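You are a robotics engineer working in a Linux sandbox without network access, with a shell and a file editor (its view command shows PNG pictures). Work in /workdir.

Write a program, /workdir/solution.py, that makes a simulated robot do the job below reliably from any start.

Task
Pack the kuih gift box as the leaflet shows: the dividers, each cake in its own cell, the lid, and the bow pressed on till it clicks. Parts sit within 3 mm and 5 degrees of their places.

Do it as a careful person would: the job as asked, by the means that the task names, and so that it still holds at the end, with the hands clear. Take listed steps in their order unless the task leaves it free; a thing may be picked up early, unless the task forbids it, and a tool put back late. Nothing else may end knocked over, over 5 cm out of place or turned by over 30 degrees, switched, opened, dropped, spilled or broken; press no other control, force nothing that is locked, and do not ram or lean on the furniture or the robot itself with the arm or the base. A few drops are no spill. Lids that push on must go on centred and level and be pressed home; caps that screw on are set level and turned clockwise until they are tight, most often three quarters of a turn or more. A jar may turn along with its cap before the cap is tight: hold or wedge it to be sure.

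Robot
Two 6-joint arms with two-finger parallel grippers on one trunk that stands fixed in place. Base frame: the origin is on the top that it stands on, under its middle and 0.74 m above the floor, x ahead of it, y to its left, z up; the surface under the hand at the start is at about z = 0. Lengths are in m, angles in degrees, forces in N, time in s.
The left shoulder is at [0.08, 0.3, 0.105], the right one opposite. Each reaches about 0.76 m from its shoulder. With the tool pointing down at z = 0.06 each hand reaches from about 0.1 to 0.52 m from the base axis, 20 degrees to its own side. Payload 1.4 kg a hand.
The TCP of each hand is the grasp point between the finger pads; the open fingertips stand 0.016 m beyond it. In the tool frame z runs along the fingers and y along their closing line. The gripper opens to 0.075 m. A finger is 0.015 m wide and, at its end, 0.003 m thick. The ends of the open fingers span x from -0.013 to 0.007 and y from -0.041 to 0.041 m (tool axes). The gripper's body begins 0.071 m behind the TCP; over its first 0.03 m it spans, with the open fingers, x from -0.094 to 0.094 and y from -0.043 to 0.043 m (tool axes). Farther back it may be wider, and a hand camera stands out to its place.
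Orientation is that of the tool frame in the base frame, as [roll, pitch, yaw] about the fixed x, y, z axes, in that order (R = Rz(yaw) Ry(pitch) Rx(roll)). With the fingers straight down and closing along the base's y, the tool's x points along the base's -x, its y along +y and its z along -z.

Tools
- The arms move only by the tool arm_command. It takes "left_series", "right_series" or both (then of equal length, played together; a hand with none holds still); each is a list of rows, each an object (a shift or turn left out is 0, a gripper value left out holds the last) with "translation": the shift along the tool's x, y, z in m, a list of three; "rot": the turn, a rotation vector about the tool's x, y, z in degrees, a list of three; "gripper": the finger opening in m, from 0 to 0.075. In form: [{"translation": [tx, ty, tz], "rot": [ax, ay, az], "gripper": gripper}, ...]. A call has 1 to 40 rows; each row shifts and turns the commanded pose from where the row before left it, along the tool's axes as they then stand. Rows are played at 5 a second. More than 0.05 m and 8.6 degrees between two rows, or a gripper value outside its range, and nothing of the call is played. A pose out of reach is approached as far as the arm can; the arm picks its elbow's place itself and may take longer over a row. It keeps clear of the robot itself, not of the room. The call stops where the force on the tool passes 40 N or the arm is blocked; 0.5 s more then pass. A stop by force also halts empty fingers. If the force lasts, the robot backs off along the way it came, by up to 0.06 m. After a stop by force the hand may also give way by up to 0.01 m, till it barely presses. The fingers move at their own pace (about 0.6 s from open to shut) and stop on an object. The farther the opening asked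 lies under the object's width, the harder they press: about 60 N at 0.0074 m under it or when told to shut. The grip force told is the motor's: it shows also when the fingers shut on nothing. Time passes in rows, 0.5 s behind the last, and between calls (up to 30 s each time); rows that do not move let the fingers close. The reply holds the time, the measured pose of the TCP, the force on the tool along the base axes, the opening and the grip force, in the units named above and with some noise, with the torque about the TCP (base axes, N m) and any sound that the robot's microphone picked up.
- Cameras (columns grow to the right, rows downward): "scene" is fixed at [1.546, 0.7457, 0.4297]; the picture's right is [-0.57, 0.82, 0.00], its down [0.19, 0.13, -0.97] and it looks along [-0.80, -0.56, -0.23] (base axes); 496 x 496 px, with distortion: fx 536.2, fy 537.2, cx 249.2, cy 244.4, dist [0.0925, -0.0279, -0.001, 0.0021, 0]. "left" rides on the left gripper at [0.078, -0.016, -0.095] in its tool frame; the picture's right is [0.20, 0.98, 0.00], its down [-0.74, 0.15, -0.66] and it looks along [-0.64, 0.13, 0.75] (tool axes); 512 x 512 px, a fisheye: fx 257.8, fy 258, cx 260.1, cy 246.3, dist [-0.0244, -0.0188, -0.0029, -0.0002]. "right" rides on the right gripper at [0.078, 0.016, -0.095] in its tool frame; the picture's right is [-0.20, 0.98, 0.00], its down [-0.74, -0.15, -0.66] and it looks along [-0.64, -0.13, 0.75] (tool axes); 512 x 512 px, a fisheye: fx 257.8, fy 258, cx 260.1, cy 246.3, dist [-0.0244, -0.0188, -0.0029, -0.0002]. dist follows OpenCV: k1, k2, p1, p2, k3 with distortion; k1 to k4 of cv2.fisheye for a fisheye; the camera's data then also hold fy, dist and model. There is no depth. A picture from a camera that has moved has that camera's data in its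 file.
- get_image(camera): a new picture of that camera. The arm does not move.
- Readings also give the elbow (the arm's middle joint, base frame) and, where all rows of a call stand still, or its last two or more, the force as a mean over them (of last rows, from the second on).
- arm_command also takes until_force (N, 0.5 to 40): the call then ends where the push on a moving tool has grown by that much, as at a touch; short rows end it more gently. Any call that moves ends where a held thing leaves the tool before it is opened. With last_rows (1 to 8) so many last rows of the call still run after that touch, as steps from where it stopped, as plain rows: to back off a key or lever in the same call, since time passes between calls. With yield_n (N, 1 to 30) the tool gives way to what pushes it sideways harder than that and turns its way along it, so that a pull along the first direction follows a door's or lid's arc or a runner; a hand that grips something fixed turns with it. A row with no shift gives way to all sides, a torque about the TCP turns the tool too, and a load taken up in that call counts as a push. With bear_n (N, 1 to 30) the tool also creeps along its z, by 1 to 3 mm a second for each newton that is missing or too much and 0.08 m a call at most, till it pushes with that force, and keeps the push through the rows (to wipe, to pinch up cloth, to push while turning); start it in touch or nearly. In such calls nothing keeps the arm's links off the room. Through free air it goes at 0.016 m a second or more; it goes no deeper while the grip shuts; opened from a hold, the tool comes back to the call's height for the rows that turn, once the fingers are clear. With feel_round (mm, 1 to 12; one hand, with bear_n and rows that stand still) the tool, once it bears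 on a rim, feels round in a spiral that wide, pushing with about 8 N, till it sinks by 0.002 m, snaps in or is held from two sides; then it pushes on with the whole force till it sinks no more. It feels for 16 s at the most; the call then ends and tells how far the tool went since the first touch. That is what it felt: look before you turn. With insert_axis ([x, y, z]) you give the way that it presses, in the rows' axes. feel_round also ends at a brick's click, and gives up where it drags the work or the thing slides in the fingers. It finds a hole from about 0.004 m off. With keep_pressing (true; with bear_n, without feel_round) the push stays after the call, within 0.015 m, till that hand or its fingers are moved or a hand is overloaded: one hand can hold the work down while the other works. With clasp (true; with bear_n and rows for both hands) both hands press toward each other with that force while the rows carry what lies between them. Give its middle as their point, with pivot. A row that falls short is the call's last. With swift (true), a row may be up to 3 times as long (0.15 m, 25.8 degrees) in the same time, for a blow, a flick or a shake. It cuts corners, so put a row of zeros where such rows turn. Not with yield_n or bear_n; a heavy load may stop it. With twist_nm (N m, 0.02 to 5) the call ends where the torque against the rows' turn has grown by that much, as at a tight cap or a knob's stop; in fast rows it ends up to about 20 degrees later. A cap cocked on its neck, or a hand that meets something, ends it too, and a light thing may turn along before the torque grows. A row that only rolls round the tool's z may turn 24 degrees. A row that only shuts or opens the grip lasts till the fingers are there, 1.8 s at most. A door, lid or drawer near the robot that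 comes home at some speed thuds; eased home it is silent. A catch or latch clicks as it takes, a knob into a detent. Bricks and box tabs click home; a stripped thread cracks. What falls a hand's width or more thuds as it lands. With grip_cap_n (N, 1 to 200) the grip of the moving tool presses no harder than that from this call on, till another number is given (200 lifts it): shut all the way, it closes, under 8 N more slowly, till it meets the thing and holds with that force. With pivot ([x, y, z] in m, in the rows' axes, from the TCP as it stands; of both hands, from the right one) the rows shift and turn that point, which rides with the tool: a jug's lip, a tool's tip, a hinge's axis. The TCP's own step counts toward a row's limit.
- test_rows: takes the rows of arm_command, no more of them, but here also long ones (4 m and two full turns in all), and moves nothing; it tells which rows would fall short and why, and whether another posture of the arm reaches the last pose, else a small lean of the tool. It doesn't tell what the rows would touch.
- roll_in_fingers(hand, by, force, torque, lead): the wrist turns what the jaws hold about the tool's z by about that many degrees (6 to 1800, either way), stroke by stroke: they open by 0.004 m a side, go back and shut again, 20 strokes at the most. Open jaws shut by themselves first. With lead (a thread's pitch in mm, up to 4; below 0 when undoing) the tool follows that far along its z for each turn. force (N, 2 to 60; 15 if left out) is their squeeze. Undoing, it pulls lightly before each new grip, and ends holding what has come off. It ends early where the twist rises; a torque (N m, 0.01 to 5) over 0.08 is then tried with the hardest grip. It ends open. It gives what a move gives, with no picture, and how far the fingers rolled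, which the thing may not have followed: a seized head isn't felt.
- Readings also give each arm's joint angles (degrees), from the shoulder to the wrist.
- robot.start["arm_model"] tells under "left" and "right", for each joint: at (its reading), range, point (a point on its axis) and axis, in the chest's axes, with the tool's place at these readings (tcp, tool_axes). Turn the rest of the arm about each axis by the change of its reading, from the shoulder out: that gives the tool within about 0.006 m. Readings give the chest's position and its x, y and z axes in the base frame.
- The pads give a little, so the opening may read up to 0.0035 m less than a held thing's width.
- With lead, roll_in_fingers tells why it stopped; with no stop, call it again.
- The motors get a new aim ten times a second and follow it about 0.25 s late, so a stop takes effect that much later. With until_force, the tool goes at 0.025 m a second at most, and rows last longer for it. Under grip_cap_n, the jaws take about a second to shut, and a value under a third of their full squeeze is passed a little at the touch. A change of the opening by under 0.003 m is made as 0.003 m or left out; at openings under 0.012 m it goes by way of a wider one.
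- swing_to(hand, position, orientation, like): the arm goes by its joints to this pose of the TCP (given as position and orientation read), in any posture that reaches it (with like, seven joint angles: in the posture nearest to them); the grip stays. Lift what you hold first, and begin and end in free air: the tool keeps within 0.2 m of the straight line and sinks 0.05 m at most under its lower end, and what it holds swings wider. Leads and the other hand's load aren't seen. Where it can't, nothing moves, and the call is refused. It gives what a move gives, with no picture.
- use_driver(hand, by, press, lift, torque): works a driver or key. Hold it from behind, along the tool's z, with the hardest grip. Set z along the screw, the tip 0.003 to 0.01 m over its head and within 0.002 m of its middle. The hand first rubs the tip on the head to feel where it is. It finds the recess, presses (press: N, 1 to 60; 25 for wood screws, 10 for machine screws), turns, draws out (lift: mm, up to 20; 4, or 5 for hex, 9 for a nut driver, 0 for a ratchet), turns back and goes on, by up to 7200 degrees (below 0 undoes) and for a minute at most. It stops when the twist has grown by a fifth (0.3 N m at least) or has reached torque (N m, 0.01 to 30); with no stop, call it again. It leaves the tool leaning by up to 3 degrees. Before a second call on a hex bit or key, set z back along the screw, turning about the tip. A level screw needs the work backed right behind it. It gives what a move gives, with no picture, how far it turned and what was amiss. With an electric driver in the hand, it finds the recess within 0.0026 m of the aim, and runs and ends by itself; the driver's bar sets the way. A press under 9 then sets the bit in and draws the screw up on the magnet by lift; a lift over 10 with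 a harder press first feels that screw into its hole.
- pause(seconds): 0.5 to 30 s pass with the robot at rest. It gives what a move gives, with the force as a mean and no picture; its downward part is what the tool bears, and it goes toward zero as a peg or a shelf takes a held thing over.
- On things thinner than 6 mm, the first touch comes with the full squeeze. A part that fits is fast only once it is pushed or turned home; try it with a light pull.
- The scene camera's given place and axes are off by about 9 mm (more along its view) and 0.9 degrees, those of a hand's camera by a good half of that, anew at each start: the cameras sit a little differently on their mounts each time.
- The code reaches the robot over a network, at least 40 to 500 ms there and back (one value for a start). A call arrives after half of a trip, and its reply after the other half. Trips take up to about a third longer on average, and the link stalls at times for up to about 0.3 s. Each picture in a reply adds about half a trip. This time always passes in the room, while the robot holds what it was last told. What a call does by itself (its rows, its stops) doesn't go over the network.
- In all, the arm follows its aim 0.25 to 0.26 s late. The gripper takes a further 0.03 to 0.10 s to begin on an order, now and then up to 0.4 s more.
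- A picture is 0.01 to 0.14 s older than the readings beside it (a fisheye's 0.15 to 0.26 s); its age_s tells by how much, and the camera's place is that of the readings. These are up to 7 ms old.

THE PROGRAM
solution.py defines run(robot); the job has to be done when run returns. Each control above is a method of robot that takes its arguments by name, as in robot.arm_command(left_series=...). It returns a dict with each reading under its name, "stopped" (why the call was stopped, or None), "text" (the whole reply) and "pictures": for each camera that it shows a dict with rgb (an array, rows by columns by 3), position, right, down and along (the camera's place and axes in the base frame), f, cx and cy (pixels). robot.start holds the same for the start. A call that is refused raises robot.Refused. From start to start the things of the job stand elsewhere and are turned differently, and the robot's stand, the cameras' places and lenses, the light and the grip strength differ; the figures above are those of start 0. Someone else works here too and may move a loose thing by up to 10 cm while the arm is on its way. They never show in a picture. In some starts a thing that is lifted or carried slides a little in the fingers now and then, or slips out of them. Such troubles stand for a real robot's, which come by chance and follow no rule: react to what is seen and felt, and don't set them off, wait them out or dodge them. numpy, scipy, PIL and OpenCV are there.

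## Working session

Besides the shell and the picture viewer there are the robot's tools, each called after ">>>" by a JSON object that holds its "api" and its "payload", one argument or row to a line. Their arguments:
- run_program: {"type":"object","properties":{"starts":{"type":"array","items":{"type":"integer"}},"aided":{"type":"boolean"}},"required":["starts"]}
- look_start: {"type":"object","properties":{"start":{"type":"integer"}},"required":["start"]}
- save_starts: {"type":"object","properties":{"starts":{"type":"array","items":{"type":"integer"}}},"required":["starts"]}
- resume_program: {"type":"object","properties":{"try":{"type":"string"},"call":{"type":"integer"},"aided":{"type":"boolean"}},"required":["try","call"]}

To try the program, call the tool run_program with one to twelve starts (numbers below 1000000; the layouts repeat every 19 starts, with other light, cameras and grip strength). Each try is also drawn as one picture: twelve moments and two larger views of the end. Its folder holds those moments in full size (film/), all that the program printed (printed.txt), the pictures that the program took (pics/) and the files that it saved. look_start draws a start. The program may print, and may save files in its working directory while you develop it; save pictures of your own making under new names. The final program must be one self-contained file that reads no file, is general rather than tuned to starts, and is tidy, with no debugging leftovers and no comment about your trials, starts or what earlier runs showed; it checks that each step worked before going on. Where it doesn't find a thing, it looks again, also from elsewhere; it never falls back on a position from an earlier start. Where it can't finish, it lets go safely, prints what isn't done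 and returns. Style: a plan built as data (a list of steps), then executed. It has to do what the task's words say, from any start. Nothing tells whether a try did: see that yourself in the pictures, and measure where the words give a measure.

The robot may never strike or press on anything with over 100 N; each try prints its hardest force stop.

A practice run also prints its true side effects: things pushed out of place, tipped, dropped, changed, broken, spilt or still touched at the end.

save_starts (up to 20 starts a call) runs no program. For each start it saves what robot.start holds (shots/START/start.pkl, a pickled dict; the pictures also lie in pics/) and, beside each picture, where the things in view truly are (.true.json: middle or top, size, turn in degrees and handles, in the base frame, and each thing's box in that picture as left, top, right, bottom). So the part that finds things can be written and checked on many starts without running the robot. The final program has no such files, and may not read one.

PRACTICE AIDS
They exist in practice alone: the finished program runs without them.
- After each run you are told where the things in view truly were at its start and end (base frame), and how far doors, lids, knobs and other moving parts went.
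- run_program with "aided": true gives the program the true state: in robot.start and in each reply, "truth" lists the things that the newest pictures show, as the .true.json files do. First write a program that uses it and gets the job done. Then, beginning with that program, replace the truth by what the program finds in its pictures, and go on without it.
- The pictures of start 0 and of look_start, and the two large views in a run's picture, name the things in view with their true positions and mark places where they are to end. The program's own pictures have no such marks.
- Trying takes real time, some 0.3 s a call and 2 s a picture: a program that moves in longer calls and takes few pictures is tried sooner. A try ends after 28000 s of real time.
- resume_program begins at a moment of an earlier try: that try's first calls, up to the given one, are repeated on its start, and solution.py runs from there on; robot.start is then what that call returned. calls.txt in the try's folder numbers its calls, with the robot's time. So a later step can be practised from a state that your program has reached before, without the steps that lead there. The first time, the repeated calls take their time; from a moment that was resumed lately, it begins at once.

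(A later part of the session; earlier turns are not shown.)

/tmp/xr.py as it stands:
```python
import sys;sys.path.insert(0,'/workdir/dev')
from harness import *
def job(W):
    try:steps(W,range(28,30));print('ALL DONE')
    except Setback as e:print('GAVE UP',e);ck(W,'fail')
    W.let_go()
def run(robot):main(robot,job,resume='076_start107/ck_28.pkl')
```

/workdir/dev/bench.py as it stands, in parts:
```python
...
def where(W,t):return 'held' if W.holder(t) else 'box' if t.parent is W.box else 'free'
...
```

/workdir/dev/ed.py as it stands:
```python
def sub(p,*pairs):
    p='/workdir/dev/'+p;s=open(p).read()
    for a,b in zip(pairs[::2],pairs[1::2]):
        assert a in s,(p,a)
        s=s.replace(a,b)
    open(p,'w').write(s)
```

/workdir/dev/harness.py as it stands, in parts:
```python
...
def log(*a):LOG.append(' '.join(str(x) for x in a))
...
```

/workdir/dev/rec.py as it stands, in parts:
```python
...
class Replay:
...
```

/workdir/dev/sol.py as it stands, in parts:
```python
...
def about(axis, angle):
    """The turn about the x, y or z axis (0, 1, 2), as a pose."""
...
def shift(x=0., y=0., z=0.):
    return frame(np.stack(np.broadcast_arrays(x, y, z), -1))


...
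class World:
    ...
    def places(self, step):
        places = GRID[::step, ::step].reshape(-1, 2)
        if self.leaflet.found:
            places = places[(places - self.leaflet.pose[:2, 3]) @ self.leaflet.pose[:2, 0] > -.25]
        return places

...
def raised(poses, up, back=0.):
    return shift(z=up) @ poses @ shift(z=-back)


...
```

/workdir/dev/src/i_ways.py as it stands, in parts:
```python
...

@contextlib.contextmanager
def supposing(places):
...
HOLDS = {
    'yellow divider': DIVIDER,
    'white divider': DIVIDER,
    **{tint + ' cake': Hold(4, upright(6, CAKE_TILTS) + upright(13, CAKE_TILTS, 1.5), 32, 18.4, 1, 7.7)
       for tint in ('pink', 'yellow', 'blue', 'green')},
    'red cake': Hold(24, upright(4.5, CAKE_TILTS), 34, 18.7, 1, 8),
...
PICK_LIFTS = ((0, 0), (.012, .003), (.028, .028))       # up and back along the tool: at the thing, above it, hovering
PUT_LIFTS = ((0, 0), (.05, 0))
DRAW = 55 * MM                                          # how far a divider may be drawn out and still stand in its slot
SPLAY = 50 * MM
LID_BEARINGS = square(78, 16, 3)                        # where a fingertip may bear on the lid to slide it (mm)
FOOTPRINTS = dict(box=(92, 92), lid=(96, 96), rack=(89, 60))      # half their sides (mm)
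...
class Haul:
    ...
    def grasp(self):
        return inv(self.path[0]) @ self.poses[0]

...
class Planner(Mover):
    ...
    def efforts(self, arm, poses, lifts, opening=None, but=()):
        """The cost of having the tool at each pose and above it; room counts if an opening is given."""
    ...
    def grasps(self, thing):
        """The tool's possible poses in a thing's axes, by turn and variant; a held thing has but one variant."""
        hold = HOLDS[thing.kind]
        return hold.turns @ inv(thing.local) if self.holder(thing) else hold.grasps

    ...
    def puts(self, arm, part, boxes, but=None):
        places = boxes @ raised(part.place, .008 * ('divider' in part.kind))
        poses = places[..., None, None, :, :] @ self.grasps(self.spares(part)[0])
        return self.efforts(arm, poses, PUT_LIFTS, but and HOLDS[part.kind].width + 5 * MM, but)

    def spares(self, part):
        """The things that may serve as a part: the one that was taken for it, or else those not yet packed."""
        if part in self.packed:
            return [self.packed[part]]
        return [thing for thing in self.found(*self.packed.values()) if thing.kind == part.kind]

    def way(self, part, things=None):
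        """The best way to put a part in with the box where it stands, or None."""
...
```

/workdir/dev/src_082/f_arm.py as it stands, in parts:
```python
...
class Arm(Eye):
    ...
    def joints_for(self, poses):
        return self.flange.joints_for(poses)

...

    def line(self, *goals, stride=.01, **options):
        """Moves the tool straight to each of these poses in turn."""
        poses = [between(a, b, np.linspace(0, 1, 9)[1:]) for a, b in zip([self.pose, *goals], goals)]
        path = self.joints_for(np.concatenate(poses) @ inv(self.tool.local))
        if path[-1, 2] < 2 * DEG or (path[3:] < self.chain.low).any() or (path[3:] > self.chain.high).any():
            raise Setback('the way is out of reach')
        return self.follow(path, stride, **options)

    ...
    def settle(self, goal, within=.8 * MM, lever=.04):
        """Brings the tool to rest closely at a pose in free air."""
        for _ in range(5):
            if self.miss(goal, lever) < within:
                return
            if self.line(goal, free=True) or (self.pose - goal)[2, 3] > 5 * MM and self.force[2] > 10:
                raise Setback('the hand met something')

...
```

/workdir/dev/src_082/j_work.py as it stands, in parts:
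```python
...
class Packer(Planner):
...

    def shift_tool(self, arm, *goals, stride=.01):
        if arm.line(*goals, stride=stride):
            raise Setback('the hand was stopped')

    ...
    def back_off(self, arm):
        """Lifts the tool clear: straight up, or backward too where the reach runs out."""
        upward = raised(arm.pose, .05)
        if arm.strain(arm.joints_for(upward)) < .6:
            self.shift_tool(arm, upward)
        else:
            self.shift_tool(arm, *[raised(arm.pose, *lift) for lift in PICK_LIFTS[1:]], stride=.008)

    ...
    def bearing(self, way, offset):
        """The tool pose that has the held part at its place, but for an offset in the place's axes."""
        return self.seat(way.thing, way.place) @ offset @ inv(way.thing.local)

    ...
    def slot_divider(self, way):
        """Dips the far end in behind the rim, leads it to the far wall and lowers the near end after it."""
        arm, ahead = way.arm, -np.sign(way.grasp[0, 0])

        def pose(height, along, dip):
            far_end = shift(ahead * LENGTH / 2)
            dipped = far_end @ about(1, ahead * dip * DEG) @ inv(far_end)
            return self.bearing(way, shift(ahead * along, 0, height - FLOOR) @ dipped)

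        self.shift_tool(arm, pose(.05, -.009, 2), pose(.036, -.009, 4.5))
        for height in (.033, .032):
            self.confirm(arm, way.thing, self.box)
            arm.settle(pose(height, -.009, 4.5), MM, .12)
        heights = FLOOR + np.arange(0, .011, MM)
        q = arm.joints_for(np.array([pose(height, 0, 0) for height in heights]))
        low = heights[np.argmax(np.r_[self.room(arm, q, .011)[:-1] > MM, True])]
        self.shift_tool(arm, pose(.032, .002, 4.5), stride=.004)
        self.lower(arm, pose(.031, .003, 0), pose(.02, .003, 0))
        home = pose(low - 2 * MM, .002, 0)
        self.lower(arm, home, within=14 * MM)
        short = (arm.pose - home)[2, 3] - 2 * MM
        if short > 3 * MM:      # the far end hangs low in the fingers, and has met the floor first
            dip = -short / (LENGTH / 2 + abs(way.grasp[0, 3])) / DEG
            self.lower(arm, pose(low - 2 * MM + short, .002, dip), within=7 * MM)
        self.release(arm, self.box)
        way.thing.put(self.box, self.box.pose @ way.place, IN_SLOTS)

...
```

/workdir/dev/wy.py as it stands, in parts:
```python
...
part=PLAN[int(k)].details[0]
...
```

```bash
cd /workdir/dev; cat src/c_seeing.py
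```

```text
# ---------------------------------------------------------------- pictures

PALETTE = np.array(list(COLOUR.values()), float)
LUMA = np.array([.3, .59, .11])
SCATTER = .3 ** 2 * PALETTE[:, :, None] * PALETTE[:, None] + 9 ** 2 * np.eye(3)


def contrasts():
    """For each pair of stuffs, the mix of red, green and blue that steps by one between them in any shade."""
    step = PALETTE[:, None] - PALETTE
    mix = np.linalg.solve(SCATTER[:, None] + SCATTER, step[..., None])[..., 0]
    power = (mix * step).sum(-1, keepdims=True)
    mix, plainness = mix / np.maximum(power, 1.5), np.clip(power[..., 0] / 8, .1, 1) * (power[..., 0] > .2)
    for lit, behind in [(top, 'shade') for top in ('pink', 'yellow', 'blue', 'green')] + [('yellow', 'lemon')]:
        pair = STUFF.index(lit), STUFF.index(behind)
        mix[pair], plainness[pair] = 2 * LUMA / (PALETTE[pair[0]] @ LUMA), .6
    return mix, plainness


CONTRAST, PLAINNESS = contrasts()
HUES = dict(blue=(90, 165, .25), pink=(10, 65, .33), red=(-40, 10, .5), yellow=(-102, -45, .27),
            green=(-142, -102, .3), ribbon=(-178, -138, .3))    # from and to in degrees, least saturation


class View:
    """A fisheye picture, balanced on the table's colour. Points are given in the camera's axes."""

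    def __init__(self, picture, pose, balance):
        self.focus = np.array([picture['f'], picture['fy']])
        self.centre, self.bend = np.array([picture['cx'], picture['cy']]), np.r_[picture['dist'][::-1], 1]
        rgb = picture['rgb'].astype(np.float32)
        self.pixels = np.dstack(np.meshgrid(*map(np.arange, rgb.shape[1::-1])))
        self.lit = (norm(self.pixels - self.centre) < 262).astype(np.uint8)
        self.clear = self.lit.copy()
        self.balance = self.table_colour(rgb[::4, ::4], pose, balance)
        self.image = rgb * (PALETTE[0] / self.balance).astype(np.float32)

    def table_colour(self, rgb, pose, known):
        rays = self.rays(self.pixels[::4, ::4]) @ pose[:3, :3].T
        red, green, blue = np.moveaxis(rgb + 1, -1, 0)
        pink = ((rays[..., 2] < -pose[2, 3]) & (green > 50) & (red > 1.06 * green) & (red < 1.5 * green)
                & (red * blue > 1.02 * green ** 2) & (blue < 1.15 * green))
        if pink.sum() < 100:
            return known
        return np.median(rgb[pink & (green >= np.median(green[pink]))], axis=0)

    def project(self, points):
        r = np.hypot(points[..., 0], points[..., 1]) + 1e-12
        angle = np.arctan2(r, points[..., 2])
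        scale = angle * np.polyval(self.bend, np.minimum(angle, 1.3) ** 2) / r
        return points[..., :2] * scale[..., None] * self.focus + self.centre

    def rays(self, pixels):
        xy = (pixels - self.centre) / self.focus
        angle = r = norm(xy)[..., None] + 1e-12
        for _ in range(6):
            angle = r / np.polyval(self.bend, np.minimum(angle, 1.3) ** 2)
        return np.concatenate([xy * np.sin(angle) / r, np.cos(angle)], -1)

    @staticmethod
    def sample(image, pixels, how=cv2.INTER_LINEAR):
        count = pixels.size // 2
        spots = np.zeros((count // 512 + 1, 512, 2), np.float32)
        spots.reshape(-1, 2)[:count] = pixels.reshape(-1, 2)
        values = cv2.remap(image, spots, None, how).reshape((-1,) + image.shape[2:])
        return values[:count].reshape(pixels.shape[:-1] + image.shape[2:])

    def sees(self, pixels):
        return self.sample(self.clear, pixels, cv2.INTER_NEAREST) > 0

    def cover(self, shape, pose, margin=3):
        """Marks the pixels as hidden that a shape stands in front of."""
        t = np.linspace(0, 1, 16)[:, None, None]
        for k in range(len(shape.stuff)):
            edges = shape.edges[shape.owners == k]
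            points = apply(pose, (edges[:, 0] * (1 - t) + edges[:, 1] * t).reshape(-1, 3))
            points = points[points[:, 2] > .05 * norm(points)]
            if len(points):
                hull = cv2.convexHull(self.project(points).round().astype(np.int32))
                cv2.fillConvexPoly(self.clear, hull, 0)
                cv2.polylines(self.clear, [hull], True, 0, 2 * margin)

    def soft(self):
        return cv2.GaussianBlur(self.image, None, 1.5)

    def slopes(self):
        """By what part each colour changes from pixel to pixel, rightward and downward."""
        image = np.log(cv2.GaussianBlur(self.image, None, .8) + 20)
        return cv2.Sobel(image, -1, 1, 0) / 8, cv2.Sobel(image, -1, 0, 1) / 8

    def tints(self):
        """For each tint a picture that tells how much each pixel has it, from 0 to 1."""
        image = cv2.GaussianBlur(self.image, None, .7)
        red, green, blue = np.moveaxis(np.log(image + 8), -1, 0)
        warm, cool, light = red - green - .08, blue - green + .06, image.mean(-1)
        hue, strength = np.arctan2(cool, warm) / DEG, np.hypot(warm, cool)
        tints = {name: (hue > low) & (hue < high) & (strength > least) for name, (low, high, least) in HUES.items()}
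        tints.update(table=(warm > .065) & (warm < .32) & (abs(cool + .03) < .14) & (light > 60),
                     dark=(light < 70) & (strength < .35), pale=(warm < .07) & (strength < .38) & (light > 55),
                     bright=np.clip(image[..., 1] / cv2.blur(image[..., 1], (25, 25)) - .8, 0, .5) * 2,
                     gilt=np.clip((cv2.medianBlur(cool, 5) + cv2.blur(cool, (15, 15))) / 2 - cool - .02, 0, .08) / .08)
        tints['glare'] = (light > 165) & (strength < .33) & ((warm < .065) | (abs(cool + .03) > .07))
        tints['paper'] = tints['pale'] & (light > .7 * cv2.dilate(light, np.ones((31, 31))))
        return {name: cv2.GaussianBlur(tint.astype(np.float32), None, .8) for name, tint in tints.items()}

    def spot(self, look, camera, free, places, count):
        """The likeliest poses of a thing with this look at the given places, judged by the free pixels."""
        period, rows = look
        free = free.astype(np.float32)

        def rate(poses, tint, wanted, points):
            pixels = self.project(apply(inv(camera) @ poses, np.array(points) * MM))
            seen, has = self.sample(free, pixels), self.sample(self.tints[tint], pixels)
            return ((seen * (has if wanted else 1 - has)).mean(-1) + .05) / (seen.mean(-1) + .25)

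        poses = flat(*places.T, np.arctan2(*(camera[:2, 3] - places).T[::-1]))
        poses = poses[rate(poses, *rows[0]) > .45]
        if period == 360:
            poses = poses[np.argsort(norm(poses[:, :3, 3] - camera[:3, 3]))[:1500]]
        turns = about(2, np.arange(0, period or 1, 6) * DEG)
        scores = np.ones((len(turns), len(poses)))
        for done, row in enumerate(rows, 1):
            alive = np.nonzero(scores > .3 ** done * .5)
            scores[alive] *= rate(poses[alive[1]] @ turns[alive[0]], *row)
            scores[scores < .45 ** len(rows)] = 0
        found, apart = [], max(norm(np.array(rows[1][2])[:, :2]).mean() * MM / 2, .03)
        while len(found) < count and scores.size and scores.max() > 0:
            turn, place = np.unravel_index(scores.argmax(), scores.shape)
            found.append((poses[place] @ turns[turn], scores.max() ** (1 / len(rows))))
            scores[:, norm(poses[:, :3, 3] - poses[place, :3, 3]) < apart] = 0
        return found

    def agreement(self, shape, pose, scene):
        """How many pixels of a shape should show, and the share of them that have its tints or are washed out."""
        corners = self.project(apply(pose, np.concatenate(shape.corners))).clip(0, 511)
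        low, size = corners.min(0), np.ptp(corners, axis=0) + 1e-6
        pixels = low + size * np.random.default_rng(0).random((1200, 2))
        pixels = pixels[self.sees(pixels)]
        rays = self.rays(pixels)
        depth, stuff = first_hit([(shape, pose)], rays)
        shows = np.isfinite(depth)
        shows[shows] = depth[shows] < first_hit(scene, rays[shows])[0]
        has, count = 0., 0
        for name, (tint, usual) in TINT_OF.items():
            spots = pixels[shows & (stuff == STUFF.index(name))]
            if len(spots):
                tinted, washed = (self.sample(self.tints[which], spots) for which in (tint, 'glare'))
                has += np.maximum(tinted / usual, washed).sum()
                count += len(spots)
        return count * size.prod() / 1200, has / max(count, 1)


def first_hit(scene, rays):
    """Distance and stuff of what each camera ray meets first in a scene: a list of (shape, pose)."""
    depth, stuff = np.full(len(rays), np.inf), np.full(len(rays), STUFF.index('far'))
    for shape, pose in scene:
        far, met = shape.hit(-pose[:3, 3] @ pose[:3, :3], rays @ pose[:3, :3])
        depth, stuff = np.minimum(depth, far), np.where(far < depth, met, stuff)
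    return depth, stuff


class Outline:
    """Points along the visible outline of a shape, with the colour step to be expected across each."""

    def __init__(self, view, shape, pose, scene):
        eye = -pose[:3, 3] @ pose[:3, :3]
        facing = np.einsum('nkj,nj->nk', shape.edges[:, 2:], eye - shape.edges[:, 0])
        rim = (facing[:, 0] * facing[:, 1] < 0) & shape.traced[shape.owners]
        edges, owners = shape.edges[rim], shape.owners[rim]
        lengths = norm(view.project(apply(pose, edges[:, 1])) - view.project(apply(pose, edges[:, 0])))
        ends = np.cumsum(np.minimum(lengths, 300))
        gap = np.clip(ends[-1] / 400, 2, 5)
        steps = np.interp(np.arange(.5 * gap, ends[-1] + gap / 2, gap), np.r_[0, ends], np.arange(len(ends) + 1))
        index = np.minimum(steps.astype(int), len(ends) - 1)
        a, b, n1, n2 = np.moveaxis(edges[index], 1, 0)
        points = a + (b - a) * (steps - index)[:, None]
        out = unit(np.cross(b - a, points - eye))
        out *= np.sign((out * (n1 + n2)).sum(1))[:, None]
        far = norm(points - eye)
        on, beside = apply(pose, points), apply(pose, points + out * far[:, None] * 1.5 / view.focus[0])
        depth, back = first_hit([(shape, pose), *scene], unit(np.r_[on, beside]))
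        stuff, back = shape.stuff[owners[index]], back[len(on):]
        face = np.where(facing[rim][index, :1] > 0, n1, n2)
        mirrors = (stuff == STUFF.index('card')) & (face[:, 2] < .5) & ((face * (eye - points)).sum(1) < .6 * far)
        keep = (view.sees(view.project(on)) & (depth[:len(on)] > far - .8 * MM) & ~mirrors
                & (depth[len(on):] > far - 4 * MM) & (PLAINNESS[stuff, back] > 0))
        self.view, self.gap = view, gap
        self.points, self.along, self.out = points[keep], unit(b - a)[keep], out[keep]
        self.stuff, self.back = stuff[keep], back[keep]
        self.contrast = CONTRAST[self.stuff, self.back]

    def pixels(self, pose):
        """Where the points lie in the picture, and their outward normals there."""
        at, ahead, outside = (self.view.project(apply(pose, self.points + 1e-4 * step))
                              for step in (0, self.along, self.out))
        normal = unit((ahead - at)[..., ::-1] * [1, -1])
        return at, normal * np.sign(((outside - at) * normal).sum(-1, keepdims=True))

    def score(self, poses, width, most=70):
        """How well the colours on both sides of the outline agree, for each of a stack of poses."""
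        pick = slice(None, None, len(self.points) // most + 1)
        normal = self.pixels(poses[0])[1][pick]
        at = self.view.project(apply(poses, self.points[pick]))
        inside, outside = at - width * normal, at + width * normal
        step = self.view.sample(self.view.soft, inside) - self.view.sample(self.view.soft, outside)
        step = np.clip((step * self.contrast[pick]).sum(-1), -.3, .7) / .7
        return np.where(self.view.sees(inside) & self.view.sees(outside), step, .15).mean(-1)

    def crispness(self, pose):
        """The part of the outline along which there runs an edge, of whatever colours."""
        at, normal = self.pixels(pose)
        along, offsets = normal[:, None, ::-1] * [1, -1], np.arange(-4, 5) / 2
        line = at[:, None] + offsets[:, None] * normal[:, None]
        slopes = np.stack([sum(self.view.sample(image, line + k * along) for k in (-1.5, 0, 1.5)) / 3
                           for image in self.view.slopes], -1)
        across, askew = (norm((slopes * way[:, :, None]).sum(-1)) for way in (normal[:, None], along))
        height = summit(across, offsets[1:-1], 1, (across > 1.5 * askew)[:, 1:-1])[1]
        return np.clip(height / .02 - 1, 0, 1).mean()

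    def seek(self, pose, reach):
        """For each point the likeliest edge within reach pixels: (place, normal, trust).

        Colour tells which edge it is; brightness, which the camera keeps sharper, tells just where it lies.
        """
        at, normal = self.pixels(pose)
        offsets = np.arange(-2 * reach - 8, 2 * reach + 9) / 2
        line = at[:, None] + offsets[:, None] * normal[:, None]
        along = normal[:, None, ::-1] * [1, -1]
        colours = sum(self.view.sample(self.view.image, line + k * along) for k in (-1, 0, 1)) / 3
        colours[~self.view.sees(line)] = np.nan
        slopes = (colours[:, :-6] + 2 * colours[:, 1:-5] + colours[:, 2:-4]
                  - colours[:, 4:-2] - 2 * colours[:, 5:-1] - colours[:, 6:]) / 4
        offsets = offsets[4:-4]
        near = np.exp(-(offsets / reach) ** 2) * (abs(offsets) <= reach)
        rough, height = summit(np.einsum('nsc,nc->ns', slopes, self.contrast), offsets, .5, near)
        step = (PALETTE[self.stuff] - PALETTE[self.back]) @ LUMA
        light = np.sign(step[:, None]) * (slopes @ LUMA)
        fine, sharp = summit(light, offsets, 60, np.exp(-((offsets - rough[:, None]) / 2) ** 2))
        offset = np.where((abs(step) > 40) & (sharp > 20) & (abs(fine - rough) < 2.8), fine, rough)
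        return at + offset[:, None] * normal, normal, np.clip((height - .05) / .15, 0, 1)


def summit(curves, places, most, liking):
    """The place and the height of each curve's best peak; heights count up to a limit, and as they are liked."""
    before, middle, after = curves[:, :-2], curves[:, 1:-1], curves[:, 2:]
    peaks = np.where((middle >= before) & (middle > after) & (liking > 0), middle, 0)
    best = (np.clip(peaks, 0, most) * liking).argmax(1)
    a, b, c, peak = (np.nan_to_num(v[np.arange(len(best)), best]) for v in (before, middle, after, peaks))
    return places[best] + .5 * np.clip((a - c) / np.minimum(2 * (a - 2 * b + c), -1e-6), -.5, .5), peak


class Match:
    """A shape's pose in a view, found from a guess with this covariance (as a twist in the shape's axes).

    The fit begins at the start, a twist from the guess, or else where a search has ended.
    offset is the twist from the guess, weight its information matrix, share the part of the outline that is seen
    in the expected colours, and crisp the part that is seen at all.
    """

    def __init__(self, view, shape, guess, doubt, scene, start=None):
        self.offset, self.weight = np.zeros(6) if start is None else start, np.zeros((6, 6))
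        self.share = self.crisp = self.length = 0.
        trace = lambda: Outline(view, shape, guess @ twist(self.offset), scene)
        outline, prior = trace(), np.linalg.inv(doubt)
        if len(outline.points) < 12:
            return
        if start is None:
            self.search(outline, guess, doubt)
        for reach in (5, 4, 3, 2, 2):
            if reach in (5, 3):
                outline = trace()
            if len(outline.points) < 12:
                return
            edge, normal, trust = outline.seek(guess @ twist(self.offset), reach)
            poses = guess @ twist(self.offset + 1e-6 * np.eye(7, 6, -1))
            misses = ((view.project(apply(poses, outline.points)) - edge) * normal).sum(-1)
            miss, J, step = misses[0], (misses[1:] - misses[0]).T / 1e-6, np.zeros(6)
            for width in np.array([3, 2, 1.5, 1, 1, 1]) * max(reach / 4, .7):
                w = trust / (1 + ((miss + J @ step) / width) ** 2) ** 2 * outline.gap / 10
                self.weight = J.T @ (J * w[:, None])
                step = -np.linalg.solve(self.weight + prior, J.T @ (w * miss) + prior @ self.offset)
            self.offset = self.offset + step
        self.share = np.average(trust * (abs(miss + J @ step) < 1.2), weights=PLAINNESS[outline.stuff, outline.back])
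        self.crisp, self.length = outline.crispness(guess @ twist(self.offset)), len(miss) * outline.gap
        self.pull = prior @ self.offset + self.weight @ self.offset

    def search(self, outline, guess, doubt):
        """Narrows a wide guess down by drawing poses and keeping those that fit the picture best."""
        draws, prior, cloud = np.random.default_rng(0), np.linalg.inv(doubt), doubt
        for _ in range(5):
            offsets = self.offset + draws.normal(size=(500, 6)) @ np.linalg.cholesky(cloud).T * 1.3
            offsets[0] = self.offset
            poses = guess @ twist(offsets)
            scatter = norm(outline.view.project(apply(poses[:40], outline.points[::5])).std(0)).mean()
            if scatter < 1.8:
                return
            score = outline.score(poses, np.clip(scatter / 5, 1.5, 4))
            best = offsets[np.argsort(.008 * (offsets @ prior * offsets).sum(1) - score)[:15]]
            self.offset = best[:3].mean(0) if scatter < 4 else best[0]
            cloud = .7 * np.cov(best.T) + .1 * cloud
```

```bash
cd /workdir/dev; grep -n "^STAND\|^WAY\|^TUGS\|^CK\|^SETBACK" ../runs/082_start120/log.txt | cut -c1-140 | head -40; cat wy.py; sed -n 1,75p src/a_geometry.py
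```

```text
1:CK 0 0
5:CK 1 2
27:CK 2 22
29:TUGS 1 [ 0.   0.2  0.  10.9] 
30:STAND 4 right [ 567.1 -124. ] -177 -> [531.1 -88. ] -177 rel 0 13s
34:SETBACK the box is not where it was
35:TUGS 1 [ 0.   0.   0.  10.3] 
36:STAND 4 right [ 536.9 -121.5] -177 -> [524.9 -85.5] -177 rel 0 14s
48:TUGS 0 [ 0.   0.   0.  10.2] 
49:CK 3 36
51:STAND 4 None 10s
52:CK 4 36
54:WAY yellow divider left 2.2 tilt 50 at [51.9 -0.  26.9]
77:SETBACK the way is out of reach
79:SETBACK the way is out of reach
81:SETBACK the way is out of reach
83:SETBACK the way is out of reach
85:SETBACK the way is out of reach
87:SETBACK the way is out of reach
89:SETBACK the way is out of reach
90:SETBACK too many setbacks
91:CK fail 64
from harness import *
run,k=sys.argv[1:3]
R=Replay(f'/workdir/runs/{run}/rec.pkl');W=load(f'/workdir/runs/{run}/ck_{k}.pkl',R)
part=PLAN[int(k)].details[0]
for t in W.found():
    if t.family!='cake':print(t.kind,t.pose[:3,3]*1e3,'%.0f'%(yaw_of(t.pose)/DEG))
np.set_printoptions(precision=1,suppress=True,linewidth=250)
for t in W.spares(part):
  for arm in W.arms:
    p=W.picks(arm,t).min(0);u=W.puts(arm,part,W.box.pose,(t,)).min(0);p0=W.efforts(arm,t.pose@HOLDS[t.kind].grasps,PICK_LIFTS).min(0)
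    print(arm.side,arm.flange.errors[:6]/DEG)
    for n,x in(('pick',p),('reach',p0),('put',u)):print(' ',n,' '.join('%d:%.1f'%(i,c) for i,c in enumerate(x) if np.isfinite(c)))
"""Packs the kuih gift box as its leaflet shows: four dividers, nine cakes, the lid and the bow.

The hand cameras find each thing by its colours and match its outline to a model. All matches go into one Kalman
filter, which also learns how the arms and the cameras truly stand. What lies out of easy reach is first drawn
nearer, and the box is slid to where the hands can work in it. Every step is checked by sight and by feel, and is
taken up afresh after a setback. The plan is at the end of the file.
"""
import contextlib
import functools
import itertools
import time
from dataclasses import dataclass
from typing import Callable

import cv2
import numpy as np
from scipy.sparse import csr_matrix
from scipy.sparse.csgraph import dijkstra
from scipy.spatial import ConvexHull, cKDTree
from scipy.spatial.transform import Rotation

MM = 0.001
DEG = np.pi / 180


# ---------------------------------------------------------------- rigid motions

def frame(p=(0, 0, 0), R=np.eye(3)):
    """The 4 x 4 pose with origin p and axes R; either may be a stack."""
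    p, R = np.asarray(p, float), np.asarray(R, float)
    T = np.zeros(np.broadcast_shapes(p.shape[:-1], R.shape[:-2]) + (4, 4))
    T[..., :3, :3], T[..., :3, 3], T[..., 3, 3] = R, p, 1
    return T


def about(axis, angle):
    """The turn about the x, y or z axis (0, 1, 2), as a pose."""
    angle = np.asarray(angle, float)
    T, i, j = np.zeros(angle.shape + (4, 4)), (axis + 1) % 3, (axis + 2) % 3
    T[..., axis, axis] = T[..., 3, 3] = 1
    T[..., i, i] = T[..., j, j] = np.cos(angle)
    T[..., j, i], T[..., i, j] = np.sin(angle), -np.sin(angle)
    return T


def shift(x=0., y=0., z=0.):
    return frame(np.stack(np.broadcast_arrays(x, y, z), -1))


def flat(x, y, yaw=0., z=0.):
    return shift(x, y, z) @ about(2, yaw)


def yaw_of(T):
    return np.arctan2(T[..., 1, 0], T[..., 0, 0])


def inv(T):
    R = np.swapaxes(T[..., :3, :3], -1, -2)
    return frame(-(R @ T[..., :3, 3:])[..., 0], R)


def apply(T, points):
    """Points (n x 3) carried by a pose, or by each of a stack of poses."""
    return np.asarray(points) @ np.swapaxes(T[..., :3, :3], -1, -2) + T[..., None, :3, 3]


def twist(x):
    """The pose for six numbers: a shift and a rotation vector."""
    x = np.array(x, float)
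    return frame(x[..., :3], Rotation.from_rotvec(x[..., 3:]).as_matrix())


def untwist(T):
    return np.concatenate([T[..., :3, 3], Rotation.from_matrix(T[..., :3, :3]).as_rotvec()], -1)
```

```bash
cd /workdir/dev; sed -n 75,210p src/a_geometry.py; sed -n 1,171p src/d_belief.py
```

```text
    return np.concatenate([T[..., :3, 3], Rotation.from_matrix(T[..., :3, :3]).as_rotvec()], -1)


def apart(a, b):
    """The distance and the angle between two poses."""
    step = untwist(inv(a) @ b)
    return np.array([norm(step[:3]), norm(step[3:])])


def adjoint(T):
    """Carries a small twist from a pose's own axes to its parent's."""
    R, A = T[:3, :3], np.zeros((6, 6))
    A[:3, :3], A[3:, 3:], A[:3, 3:] = R, R, np.cross(T[:3, 3], R.T).T
    return A


def norm(v):
    return np.linalg.norm(v, axis=-1)


def unit(v):
    return v / (norm(v)[..., None] + 1e-12)


def wrap(angle, period=2 * np.pi):
    return (angle + period / 2) % period - period / 2


def spread(*values):
    """Six standard deviations, given in mm and degrees."""
    return np.array(values) * np.repeat([MM, DEG], 3)


def covariance(sigma):
    """From standard deviations, or from a matrix whose columns are independent ways to be off."""
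    return sigma @ sigma.T if sigma.ndim == 2 else np.diag(sigma ** 2)


# ---------------------------------------------------------------- shapes

class Shape:
    """A union of convex solids, each given as (stuff, corners in mm[, whether its outline is used])."""

    def __init__(self, solids):
        self.solids = solids
        self.stuff = np.array([STUFF.index(solid[0]) for solid in solids])
        self.corners = [np.array(solid[1], float) * MM for solid in solids]
        planes, edges, owners = [], [], []
        for k, (solid, V) in enumerate(zip(solids, self.corners)):
            hull = ConvexHull(V)
            planes.append(np.unique(hull.equations.round(6) + 0., axis=0))
            for i, (triangle, neighbours) in enumerate(zip(hull.simplices, hull.neighbors)):
                for corner, j in enumerate(neighbours):
                    a, b = hull.equations[[i, j], :3]
                    if j > i and a @ b < .9999:
                        edges.append([*V[np.delete(triangle, corner)], a, b])
                        owners.append(k)
        self.planes = np.array([np.resize(p, (max(map(len, planes)), 4)) for p in planes])
        self.edges, self.owners = np.array(edges), np.array(owners)
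        self.traced = np.array([len(solid) < 3 or solid[2] for solid in solids])
        every = np.concatenate(self.corners)
        self.low, self.high = every.min(0), every.max(0)
        self.middle, self.radius = (self.low + self.high) / 2, norm(self.high - self.low) / 2

    def hit(self, eye, rays):
        """How far along each ray the shape begins (inf if it is missed), and the stuff met there."""
        far, stuff = np.full(len(rays), np.inf), np.zeros(len(rays), int)
        near = norm(np.cross(self.middle - eye, unit(rays))) < self.radius
        if near.any():
            slope = np.tensordot(rays[near], self.planes[..., :3], (1, 2))
            t = -(self.planes @ np.r_[eye, 1]) / np.where(slope == 0, 1e-12, slope)
            enter, leave = np.where(slope < 0, t, 0).max(-1), np.where(slope >= 0, t, np.inf).min(-1)
            enter = np.where((enter < leave) & (enter > 0), enter, np.inf)
            far[near], stuff[near] = enter.min(1), self.stuff[enter.argmin(1)]
        return far, stuff

    def gap(self, pose, balls):
        """The least room between the shape and each set of balls (x, y, z, radius), never overstated."""
        local = (balls[..., :3] - pose[:3, 3]) @ pose[:3, :3]
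        far = norm(np.maximum(abs(local - self.middle) - (self.high - self.low) / 2, 0))
        near = far < balls[..., 3] + .03
        if near.any():
            sides = (np.tensordot(local[near], self.planes[..., :3], (1, 2)) + self.planes[..., 3]).max(-1).min(-1)
            far[near] = np.where(far[near] > 0, np.maximum(far[near], sides), sides)
        return (far - balls[..., 3]).min(-1)

    def squeezed(self, axis, scale):
        """The shape as it is when it has given way along an axis."""
        squeeze = np.eye(3) + (scale - 1) * np.outer(axis, axis)
        return Shape([(stuff, np.array(corners) @ squeeze, *rest) for stuff, corners, *rest in self.solids])

    def laden(self, load):
        """The shape together with a load of others: (shape, pose)."""
        return Shape(self.solids + [(stuff, apply(pose, np.array(corners) * MM) / MM, *rest)
                                    for shape, pose in load for stuff, corners, *rest in shape.solids])

    def balls(self):
        """Small balls strung along the shape's edges."""
        points = np.concatenate([np.linspace(a, b, int(norm(b - a) / .015) + 2) for a, b in self.edges[:, :2]])
        points = points[np.unique((points / .008).round(), axis=0, return_index=True)[1]]
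        return np.insert(points, 3, MM, 1)


def carry(T, balls):
    centres = apply(T, balls[:, :3])
    return np.concatenate([centres, np.broadcast_to(balls[:, 3:], centres.shape[:-1] + (1,))], -1)


def between(start, end, parts):
    """Poses at these parts of the straight way from one pose to another."""
    parts = np.asarray(parts, float)[:, None]
    turn = twist(parts * untwist(frame(R=end[:3, :3] @ start[:3, :3].T)))[:, :3, :3]
    return frame(start[:3, 3] + parts * (end - start)[:3, 3], turn @ start[:3, :3])


def brick(xs, ys, zs):
    return list(itertools.product(xs, ys, zs))


def lathe(profile, sides=16):
    """Corners of a round solid with this (radius, height) profile."""
    angles = np.arange(sides) * 2 * np.pi / sides
    grow = 2 / (1 + np.cos(np.pi / sides))
    return [(grow * r * np.cos(a), grow * r * np.sin(a), z) for r, z in profile for a in angles]


def slab(half, corner, zs):
    """Corners of a square layer with cut corners."""
    return [(sx * x, sy * y, z) for sx, sy, z in brick((1, -1), (1, -1), zs)
            for x, y in ((half, half - corner), (half - corner, half))]


def fourfold(solids):
    return [(stuff, apply(about(2, k * np.pi / 2), corners), *rest)
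            for k in range(4) for stuff, corners, *rest in solids]
# ---------------------------------------------------------------- what is known

class Belief:
    """One Kalman filter over the errors of both arms, their cameras and the places of all things."""

    def __init__(self):
        self.cover, self.members = np.zeros((0, 0)), {}

    def join(self, member, sigma):
        known = len(self.cover)
        self.cover = np.pad(self.cover, (0, len(sigma)))
        self.members[member], member.slot = sigma, slice(known, len(self.cover))
        self.loosen(member, sigma)

    def forget(self):
        """Doubts everything again as at the start."""
        for member, sigma in self.members.items():
            member.forget()
            self.loosen(member, sigma, keep=0)

    def loosen(self, member, sigma, keep=1.):
        """Adds doubt to a member's part of the state; keep is how much of the old error lasts."""
        self.cover[member.slot] *= keep
        self.cover[:, member.slot] *= keep
        self.cover[member.slot, member.slot] += covariance(sigma)

    def fuse(self, J, weight, pull):
        """Takes in a measurement of J @ state that is given in information form."""
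        PJ = self.cover @ J.T
        gain = PJ @ np.linalg.inv(np.eye(len(J)) + weight @ J @ PJ)
        self.cover = self.cover - gain @ weight @ PJ.T
        self.cover = (self.cover + self.cover.T) / 2
        for member in self.members:
            member.correct(gain[member.slot] @ pull)


class Node:
    """A pose that is held relative to a parent node (None: the robot's base frame)."""

    def __init__(self, belief, parent, local, sigma):
        self.belief, self.parent, self.local, self.first = belief, parent, local, (parent, local)
        belief.join(self, sigma)

    @property
    def pose(self):
        return self.local if self.parent is None else self.parent.pose @ self.local

    def jacobian(self):
        """How the node moves, as a twist in the base frame, with each number of the filter's state."""
        J = np.zeros((6, len(self.belief.cover))) if self.parent is None else self.parent.jacobian()
        J[:, self.slot] += adjoint(self.pose)
        return J

    def correct(self, change):
        self.local = self.local @ twist(change)

    def forget(self):
        self.parent, self.local = self.first

    def relabel(self, turn):
        """Turns the node's axes about their z, as a symmetric thing allows."""
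        cover, A = self.belief.cover, adjoint(about(2, -turn))
        self.local = self.local @ about(2, turn)
        cover[self.slot] = A @ cover[self.slot]
        cover[:, self.slot] = cover[:, self.slot] @ A.T

    def put(self, parent, pose, sigma):
        """Starts afresh at this pose in the base frame, riding on another parent."""
        self.parent, self.local = parent, pose if parent is None else inv(parent.pose) @ pose
        self.belief.loosen(self, sigma, keep=0)


class Chain:
    """An arm's nominal kinematics, in closed form and for stacks of poses.

    Joints: heading, shoulder (from upright), elbow (from straight), wrist pitch, wrist yaw, roll.
    """

    def __init__(self, model, chest):
        joints = [0, 1, 3, 4, 5, 6]
        points, axes = np.array(model['point'])[joints] + chest, np.array(model['axis'])[joints]
        tool = frame(np.array(model['tcp']) + chest, np.array(model['tool_axes']).T)
        wrist = points[5] + axes[5] * ((points[4] - points[5]) @ axes[5])
        self.base = points[0] * [1, 1, 0]
        self.shoulder = np.array([norm((points[1] - points[0])[:2]), points[1, 2]])
        self.lengths = norm(np.diff([*points[1:4], wrist], axis=0))
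        self.tip = (tool[:3, 3] - wrist) @ tool[:3, :3]
        sense = np.sign([axes[0, 2], 1, 1, 1, axes[4] @ tool[:3, 0], axes[5] @ tool[:3, 2]])
        travel = (np.array(model['range']).T - model['at'])[:, joints] * DEG
        self.low, self.high = np.sort(self.joints(tool) + sense * travel, axis=0)

    def joints(self, tool):
        """The joint angles for a tool pose; the elbow is straight (0) where it is out of reach."""
        wrist = tool[..., :3, 3] - tool[..., :3, :3] @ self.tip - self.base
        heading = np.arctan2(wrist[..., 1], wrist[..., 0])
        M = about(2, -heading) @ tool
        pitch = np.arctan2(M[..., 0, 2], M[..., 2, 2]) % (2 * np.pi)
        upper, fore, last = self.lengths
        r = norm(wrist[..., :2]) - self.shoulder[0] - last * np.sin(pitch)
        z = wrist[..., 2] - self.shoulder[1] - last * np.cos(pitch)
        elbow = np.arccos(np.clip((r * r + z * z - upper ** 2 - fore ** 2) / (2 * upper * fore), -1, 1))
        lean = np.arctan2(r, z) - np.arctan2(fore * np.sin(elbow), upper + fore * np.cos(elbow))
        return np.stack([heading, lean, elbow, pitch - lean - elbow, -np.arcsin(np.clip(M[..., 1, 2], -1, 1)),
                         np.arctan2(M[..., 1, 0], M[..., 1, 1])], -1)

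    def links(self, q):
        """The places of the shoulder, the elbow and the two wrist joints."""
        angles = np.cumsum(q[..., 1:4], -1)
        steps = self.lengths[:, None] * np.stack([np.sin(angles), np.cos(angles)], -1)
        r, z = np.moveaxis(self.shoulder + np.tri(4, 3, -1) @ steps, -1, 0)
        return self.base + np.stack([r * np.cos(q[..., :1]), r * np.sin(q[..., :1]), z], -1)

    def tool(self, q):
        turn = about(2, q[..., 0]) @ about(1, q[..., 1:4].sum(-1)) @ about(0, q[..., 4]) @ about(2, q[..., 5])
        return frame(self.links(q)[..., 3, :]) @ turn @ frame(self.tip)

    def loads(self, q):
        """The weight's torque on each joint (N m), roughly."""
        links, heading = self.links(q), np.stack([np.cos(q[..., 0]), np.sin(q[..., 0])], -1)
        hand = apply(self.tool(q), [(-.03, 0, -.09)])
        r = (np.concatenate([links, hand], -2)[..., :2] * heading[..., None, :]).sum(-1)
        weights = np.array([0, 10, 7, 6, 7])
        return np.stack([(r[..., k + 1:] - r[..., k:k + 1]) @ weights[k + 1:] for k in range(3)], -1)


class Flange:
    """The tool as it truly stands for given motor angles: joint offsets, sag and a shifted base."""

    LASH = .08 * DEG
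    USUAL = np.array([0, .2, -.3, 0, 0, 0, .05, .055, .3]) * DEG     # six joint offsets, and three sags a N m

    def __init__(self, belief, chain, q):
        self.chain, self.q, self.lash, self.errors = chain, q, 0., self.USUAL
        self.base = Node(belief, None, frame(chain.base + [.0028, 0, -.0018]) @ about(1, -.75 * DEG),
                         spread(2, 2, 2, .2, .2, .1))
        belief.join(self, np.array([.5, .4, .4, 2.8, 1.8, 2.6, .03, .03, .1]) * DEG)
        # The arm is set up so that joint offsets leave the TCP in place when it points down at mid reach.
        middle = chain.joints(frame(chain.base + [.33, 0, .1]) @ about(1, np.pi))
        self.pinned = (chain.tool(middle + 1e-6 * np.eye(6)) - chain.tool(middle))[:, :3, 3].T / 1e-6

    def correct(self, change):
        self.errors = self.errors + change

    def forget(self):
        """The wrist's offsets are the large ones: what was learnt of them stays as the first guess."""
        self.errors = np.r_[self.USUAL[:3], self.errors[3:6], self.USUAL[6:]]

    def bent(self, q):
        """True minus read joint angles."""
        return self.errors[:6] + (self.errors[6:] * self.chain.loads(q)) @ np.eye(3, 6, 1) + self.lash * np.eye(6)[0]

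    def mounting(self):
        return self.base.pose @ frame(-self.chain.base - self.pinned @ self.errors[:6])

    def pose_at(self, q):
        return self.mounting() @ self.chain.tool(q + self.bent(q))

    def joints_for(self, pose):
        q = self.chain.joints(inv(self.mounting()) @ pose)
        return q - self.bent(q - self.bent(q))

    @property
    def pose(self):
        return self.pose_at(self.q)

    def jacobian(self):
        poses = self.mounting() @ self.chain.tool(self.q + self.bent(self.q) + 1e-6 * np.eye(7, 6, -1))
        screws = untwist(poses[1:] @ inv(poses[0])).T / 1e-6
        J = self.base.jacobian()
        J[:, self.slot] = np.c_[screws - np.eye(6, 3) @ self.pinned, screws[:, 1:4] * self.chain.loads(self.q)]
        return J
```

```bash
cd /workdir/dev; python3 - <<'E'
from ed import sub
sub('src/f_arm.py','''    def line(self, *goals, stride=.01, **options):
        """Moves the tool straight to each of these poses in turn."""''','''    def line(self, *goals, stride=.01, loosely=False, **options):
        """Moves the tool straight to each of these poses in turn; loosely, only as nearly as the joints allow."""''',
'''        if path[-1, 2] < 2 * DEG or (path[3:] < self.chain.low).any() or (path[3:] > self.chain.high).any():
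''','''        if loosely:
            bent = path + np.maximum(7 * DEG - path[:, 2:3], 0) * [0, -.5, 1, -.5, 0, 0]
            path = np.clip(bent, self.chain.low + DEG, self.chain.high - DEG)
        elif path[-1, 2] < 2 * DEG or (path[3:] < self.chain.low).any() or (path[3:] > self.chain.high).any():
''')
sub('src/j_work.py','''    def shift_tool(self, arm, *goals, stride=.01):
        if arm.line(*goals, stride=stride):''','''    def shift_tool(self, arm, *goals, **how):
        if arm.line(*goals, **how):''',
'''            self.shift_tool(arm, upward)
        else:
            self.shift_tool(arm, *[raised(arm.pose, *lift) for lift in PICK_LIFTS[1:]], stride=.008)''',
'''            self.shift_tool(arm, upward, loosely=True)
        else:
            self.shift_tool(arm, *[raised(arm.pose, *lift) for lift in PICK_LIFTS[1:]], stride=.008, loosely=True)''',
'''        arm, ahead = way.arm, -np.sign(way.grasp[0, 0])

        def pose(height, along, dip):
            far_end = shift(ahead * LENGTH / 2)
            dipped = far_end @ about(1, ahead * dip * DEG) @ inv(far_end)
            return self.bearing(way, shift(ahead * along, 0, height - FLOOR) @ dipped)

        self.shift_tool(arm, pose(.05, -.009, 2), pose(.036, -.009, 4.5))''','''        arm, pose = way.arm, lambda *stage: self.bearing(way, dipped(way.grasp, *stage))
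        self.shift_tool(arm, pose(.05, -.009, 2), pose(.036, -.009, DIP))''',
"arm.settle(pose(height, -.009, 4.5), MM, .12)","arm.settle(pose(height, -.009, DIP), MM, .12)",
"self.shift_tool(arm, pose(.032, .002, 4.5), stride=.004)","self.shift_tool(arm, pose(.032, .002, DIP), stride=.004)")
sub('src/i_ways.py','''@contextlib.contextmanager''','''def dipped(grasp, height, along, dip):
    """A divider in this grip on its way into its place: raised, moved ahead, and its far end dipped (degrees)."""
    ahead = -np.sign(grasp[..., 0, 0])
    far_end = shift(ahead * LENGTH / 2)
    return shift(ahead * along, 0, height - FLOOR) @ far_end @ about(1, ahead * dip * DEG) @ inv(far_end)


@contextlib.contextmanager''',
'''SPLAY = 50 * MM
''','''DIP = 4.5
SPLAY = 50 * MM
''',
'''        places = boxes @ raised(part.place, .008 * ('divider' in part.kind))
        poses = places[..., None, None, :, :] @ self.grasps(self.spares(part)[0])
        return self.efforts(arm, poses, PUT_LIFTS, but and HOLDS[part.kind].width + 5 * MM, but)
''','''        places, grasps = (boxes @ part.place)[..., None, None, :, :], self.grasps(self.spares(part)[0])
        opening = but and HOLDS[part.kind].width + 5 * MM
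        if part.family != 'divider':
            return self.efforts(arm, places @ grasps, PUT_LIFTS, opening, but)
        elbow = arm.joints_for(places @ dipped(grasps, .032, .002, DIP) @ grasps)[..., 2] / DEG
        stretch = np.where(elbow > 8, 4 * np.exp((8 - elbow) / 6), np.inf)
        return self.efforts(arm, raised(places @ grasps, .008), PUT_LIFTS, opening, but) + stretch
''')
E
python3 build.py; python3 wy.py 082_start120 4 | cut -c1-200 | head -24; cat rec.py; python3 - <<'E'
import sys;sys.path.insert(0,'/workdir/dev')
import pickle
from rec import *
R=Replay('/workdir/runs/082_start117/rec.pkl')
for n in (249,251):
    r=R.log[n-1]
    r=[x for x in r if isinstance(x,dict) and 'truth' in x][0]
    for t in r['truth']:
        if 'piece' in str(t.get('name')) : print(n,t)
E
```

```text
box [528.3 -93.9   0. ] -178
tray [262.7   6.1   0.3] 165
rack [688.6  77.2   0.3] 171
leaflet [ 378.7 -258.5    0. ] 95
lid [ 820.7 -206.7   -0. ] -146
bow [ 402.1 -189.9   -0.2] 120
yellow divider [696.  124.4   5.9] 171
white divider [686.1  61.6   6.7] 171
yellow divider [691.3  92.9   6.3] 171
white divider [681.2  29.7   6.4] 171
left [ 0.1  0.1 -0.2  0.9  0.2 -2.7]
  pick 4:1.5 5:1.7 6:2.0 7:2.4 8:2.8 9:3.3 14:1.2 15:1.4 16:1.7 17:2.0 18:2.4 19:2.9 24:0.9 25:1.1 26:1.4 27:1.7 28:2.1 29:2.5 34:0.8 35:0.9 36:1.1 37:1.4 38:1.8 39:2.3 44:1.0 45:0.8 46:1.0 47:1.2 48:
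  reach 4:0.1 5:-0.0 6:-0.1 7:-0.1 8:-0.1 9:-0.1 14:0.1 15:-0.0 16:-0.1 17:-0.1 18:-0.1 19:-0.1 24:0.1 25:0.0 26:-0.0 27:-0.1 28:-0.1 29:-0.1 34:0.3 35:0.0 36:-0.0 37:-0.1 38:-0.1 39:-0.1 44:0.6 45:0.
  put 17:1.4 18:1.0 19:1.0 27:1.9 28:0.9 29:0.8 37:4.6 38:0.9 39:0.6 48:1.2 49:0.8
right [ 0.1  0.3 -0.3  1.4  0.5 -2.8]
  pick 
  reach 
  put 2:2.7 4:1.8 5:1.2 6:2.1 11:0.6 12:0.5 13:0.4 14:0.5 15:0.5 16:0.5 17:0.5 18:0.6 19:1.2 21:0.4 22:0.2 23:0.2 24:0.2 25:0.3 26:0.3 27:0.4 28:0.5 29:1.2 31:0.4 32:0.2 33:0.1 34:0.1 35:0.1 36:0.1 37
left [ 0.1  0.1 -0.2  0.9  0.2 -2.7]
  pick 4:1.5 5:1.7 6:2.0 7:2.4 8:2.8 9:3.3 14:1.2 15:1.4 16:1.7 17:2.0 18:2.4 19:2.9 24:1.0 25:1.1 26:1.4 27:1.7 28:2.1 29:2.5 34:1.0 35:0.9 36:1.1 37:1.4 38:1.8 39:2.2 45:0.8 46:1.0 47:1.3 48:1.6 49:
  reach 4:0.1 5:-0.0 6:-0.0 7:-0.1 8:-0.1 9:-0.1 14:0.1 15:0.0 16:-0.0 17:-0.1 18:-0.1 19:-0.1 24:0.2 25:0.0 26:-0.0 27:-0.1 28:-0.1 29:-0.1 34:0.5 35:0.1 36:-0.0 37:-0.0 38:-0.1 39:-0.1 45:0.1 46:0.0
  put 17:1.4 18:1.0 19:1.0 27:1.9 28:0.9 29:0.8 37:4.6 38:0.9 39:0.6 48:1.2 49:0.8
right [ 0.1  0.3 -0.3  1.4  0.5 -2.8]
  pick 
"""dev only: records every reply, so that a try can be replayed offline."""
import pickle,time,traceback,numpy as np,cv2
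class Recorder:
    def __init__(s,robot):s.robot=robot;s.start=robot.start;s.Refused=robot.Refused;s.log=[];s.truth={}
    def __getattr__(s,name):
        def call(**kw):
            r=getattr(s.robot,name)(**kw);s.log.append((name,kw,r));return r
        return call
    def save(s):pickle.dump((s.start,s.log),open('rec.pkl','wb'))
class Replay:
    class Refused(Exception):pass
    class End(BaseException):pass
    def __init__(s,path):s.start,s.log=pickle.load(open(path,'rb'));s.n=0
    def __getattr__(s,name):
        def call(**kw):
            if s.n>=len(s.log) or s.log[s.n][0]!=name:raise Replay.End(s.n)
            s.n+=1;return s.log[s.n-1][2]
        return call
```

```bash
cd /workdir/dev; python3 - <<'E'
import sys;sys.path.insert(0,'/workdir/dev')
from rec import *
R=Replay('/workdir/runs/082_start117/rec.pkl')
n=249
r=R.log[n-1][2];print(R.log[n-1][0],[k for k in r])
for t in r['truth']:
    s=str(t)
    if 'kuih' in s or 'piece' in s:print(s[:260])
E
cat xr.py; cat dbg.py | head -50
```

```text
get_image ['stopped', 'text', 'taken', 'truth', 'pictures']
import sys;sys.path.insert(0,'/workdir/dev')
from harness import *
def job(W):
    try:steps(W,range(K0,K1));print('ALL DONE')
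    except Setback as e:print('GAVE UP',e);ck(W,'fail')
    W.let_go()
def run(robot):main(robot,job,resume='RUN/ck_K0.pkl')
import numpy as np,cv2
def short(t):return ''.join(w[0] for w in t.kind.split()) if ' ' in t.kind else t.kind
def tracks(W,only=None):return ' '.join('%s:%d,%d/%d/%d/%d'%(short(t),t.latest.share*100,getattr(t.latest,'crisp',0)*100,t.latest.length,t.latest.area,t.latest.agrees*100) for t in (only or W.things) if hasattr(t,'latest') and t.latest.length>0)
def draw(W,a,S,scale=2):
    v=a.view;im=cv2.resize((255*np.clip(v.image[...,::-1]/255.,0,1)**.8).astype(np.uint8),None,fx=scale,fy=scale,interpolation=cv2.INTER_CUBIC)
    for t in W.found():
        pose=S.inv(a.camera.pose)@t.pose;o=S.Outline(v,t.shape,pose,a.scene(W.found(t)))
        for p in v.project(S.apply(pose,o.points)):
            cv2.circle(im,tuple(int(x) for x in np.round(((p+.5)*scale-.5)*16)),12,(255,255,0) if t.seen==W.looks else (0,0,255),-1,cv2.LINE_AA,4)
    return im[::-1,::-1].copy()
class Brief:
    def __init__(s,m):s.crisp,s.share,s.length,s.area,s.agrees=m.crisp,m.share,m.length,m.area,m.agrees
```

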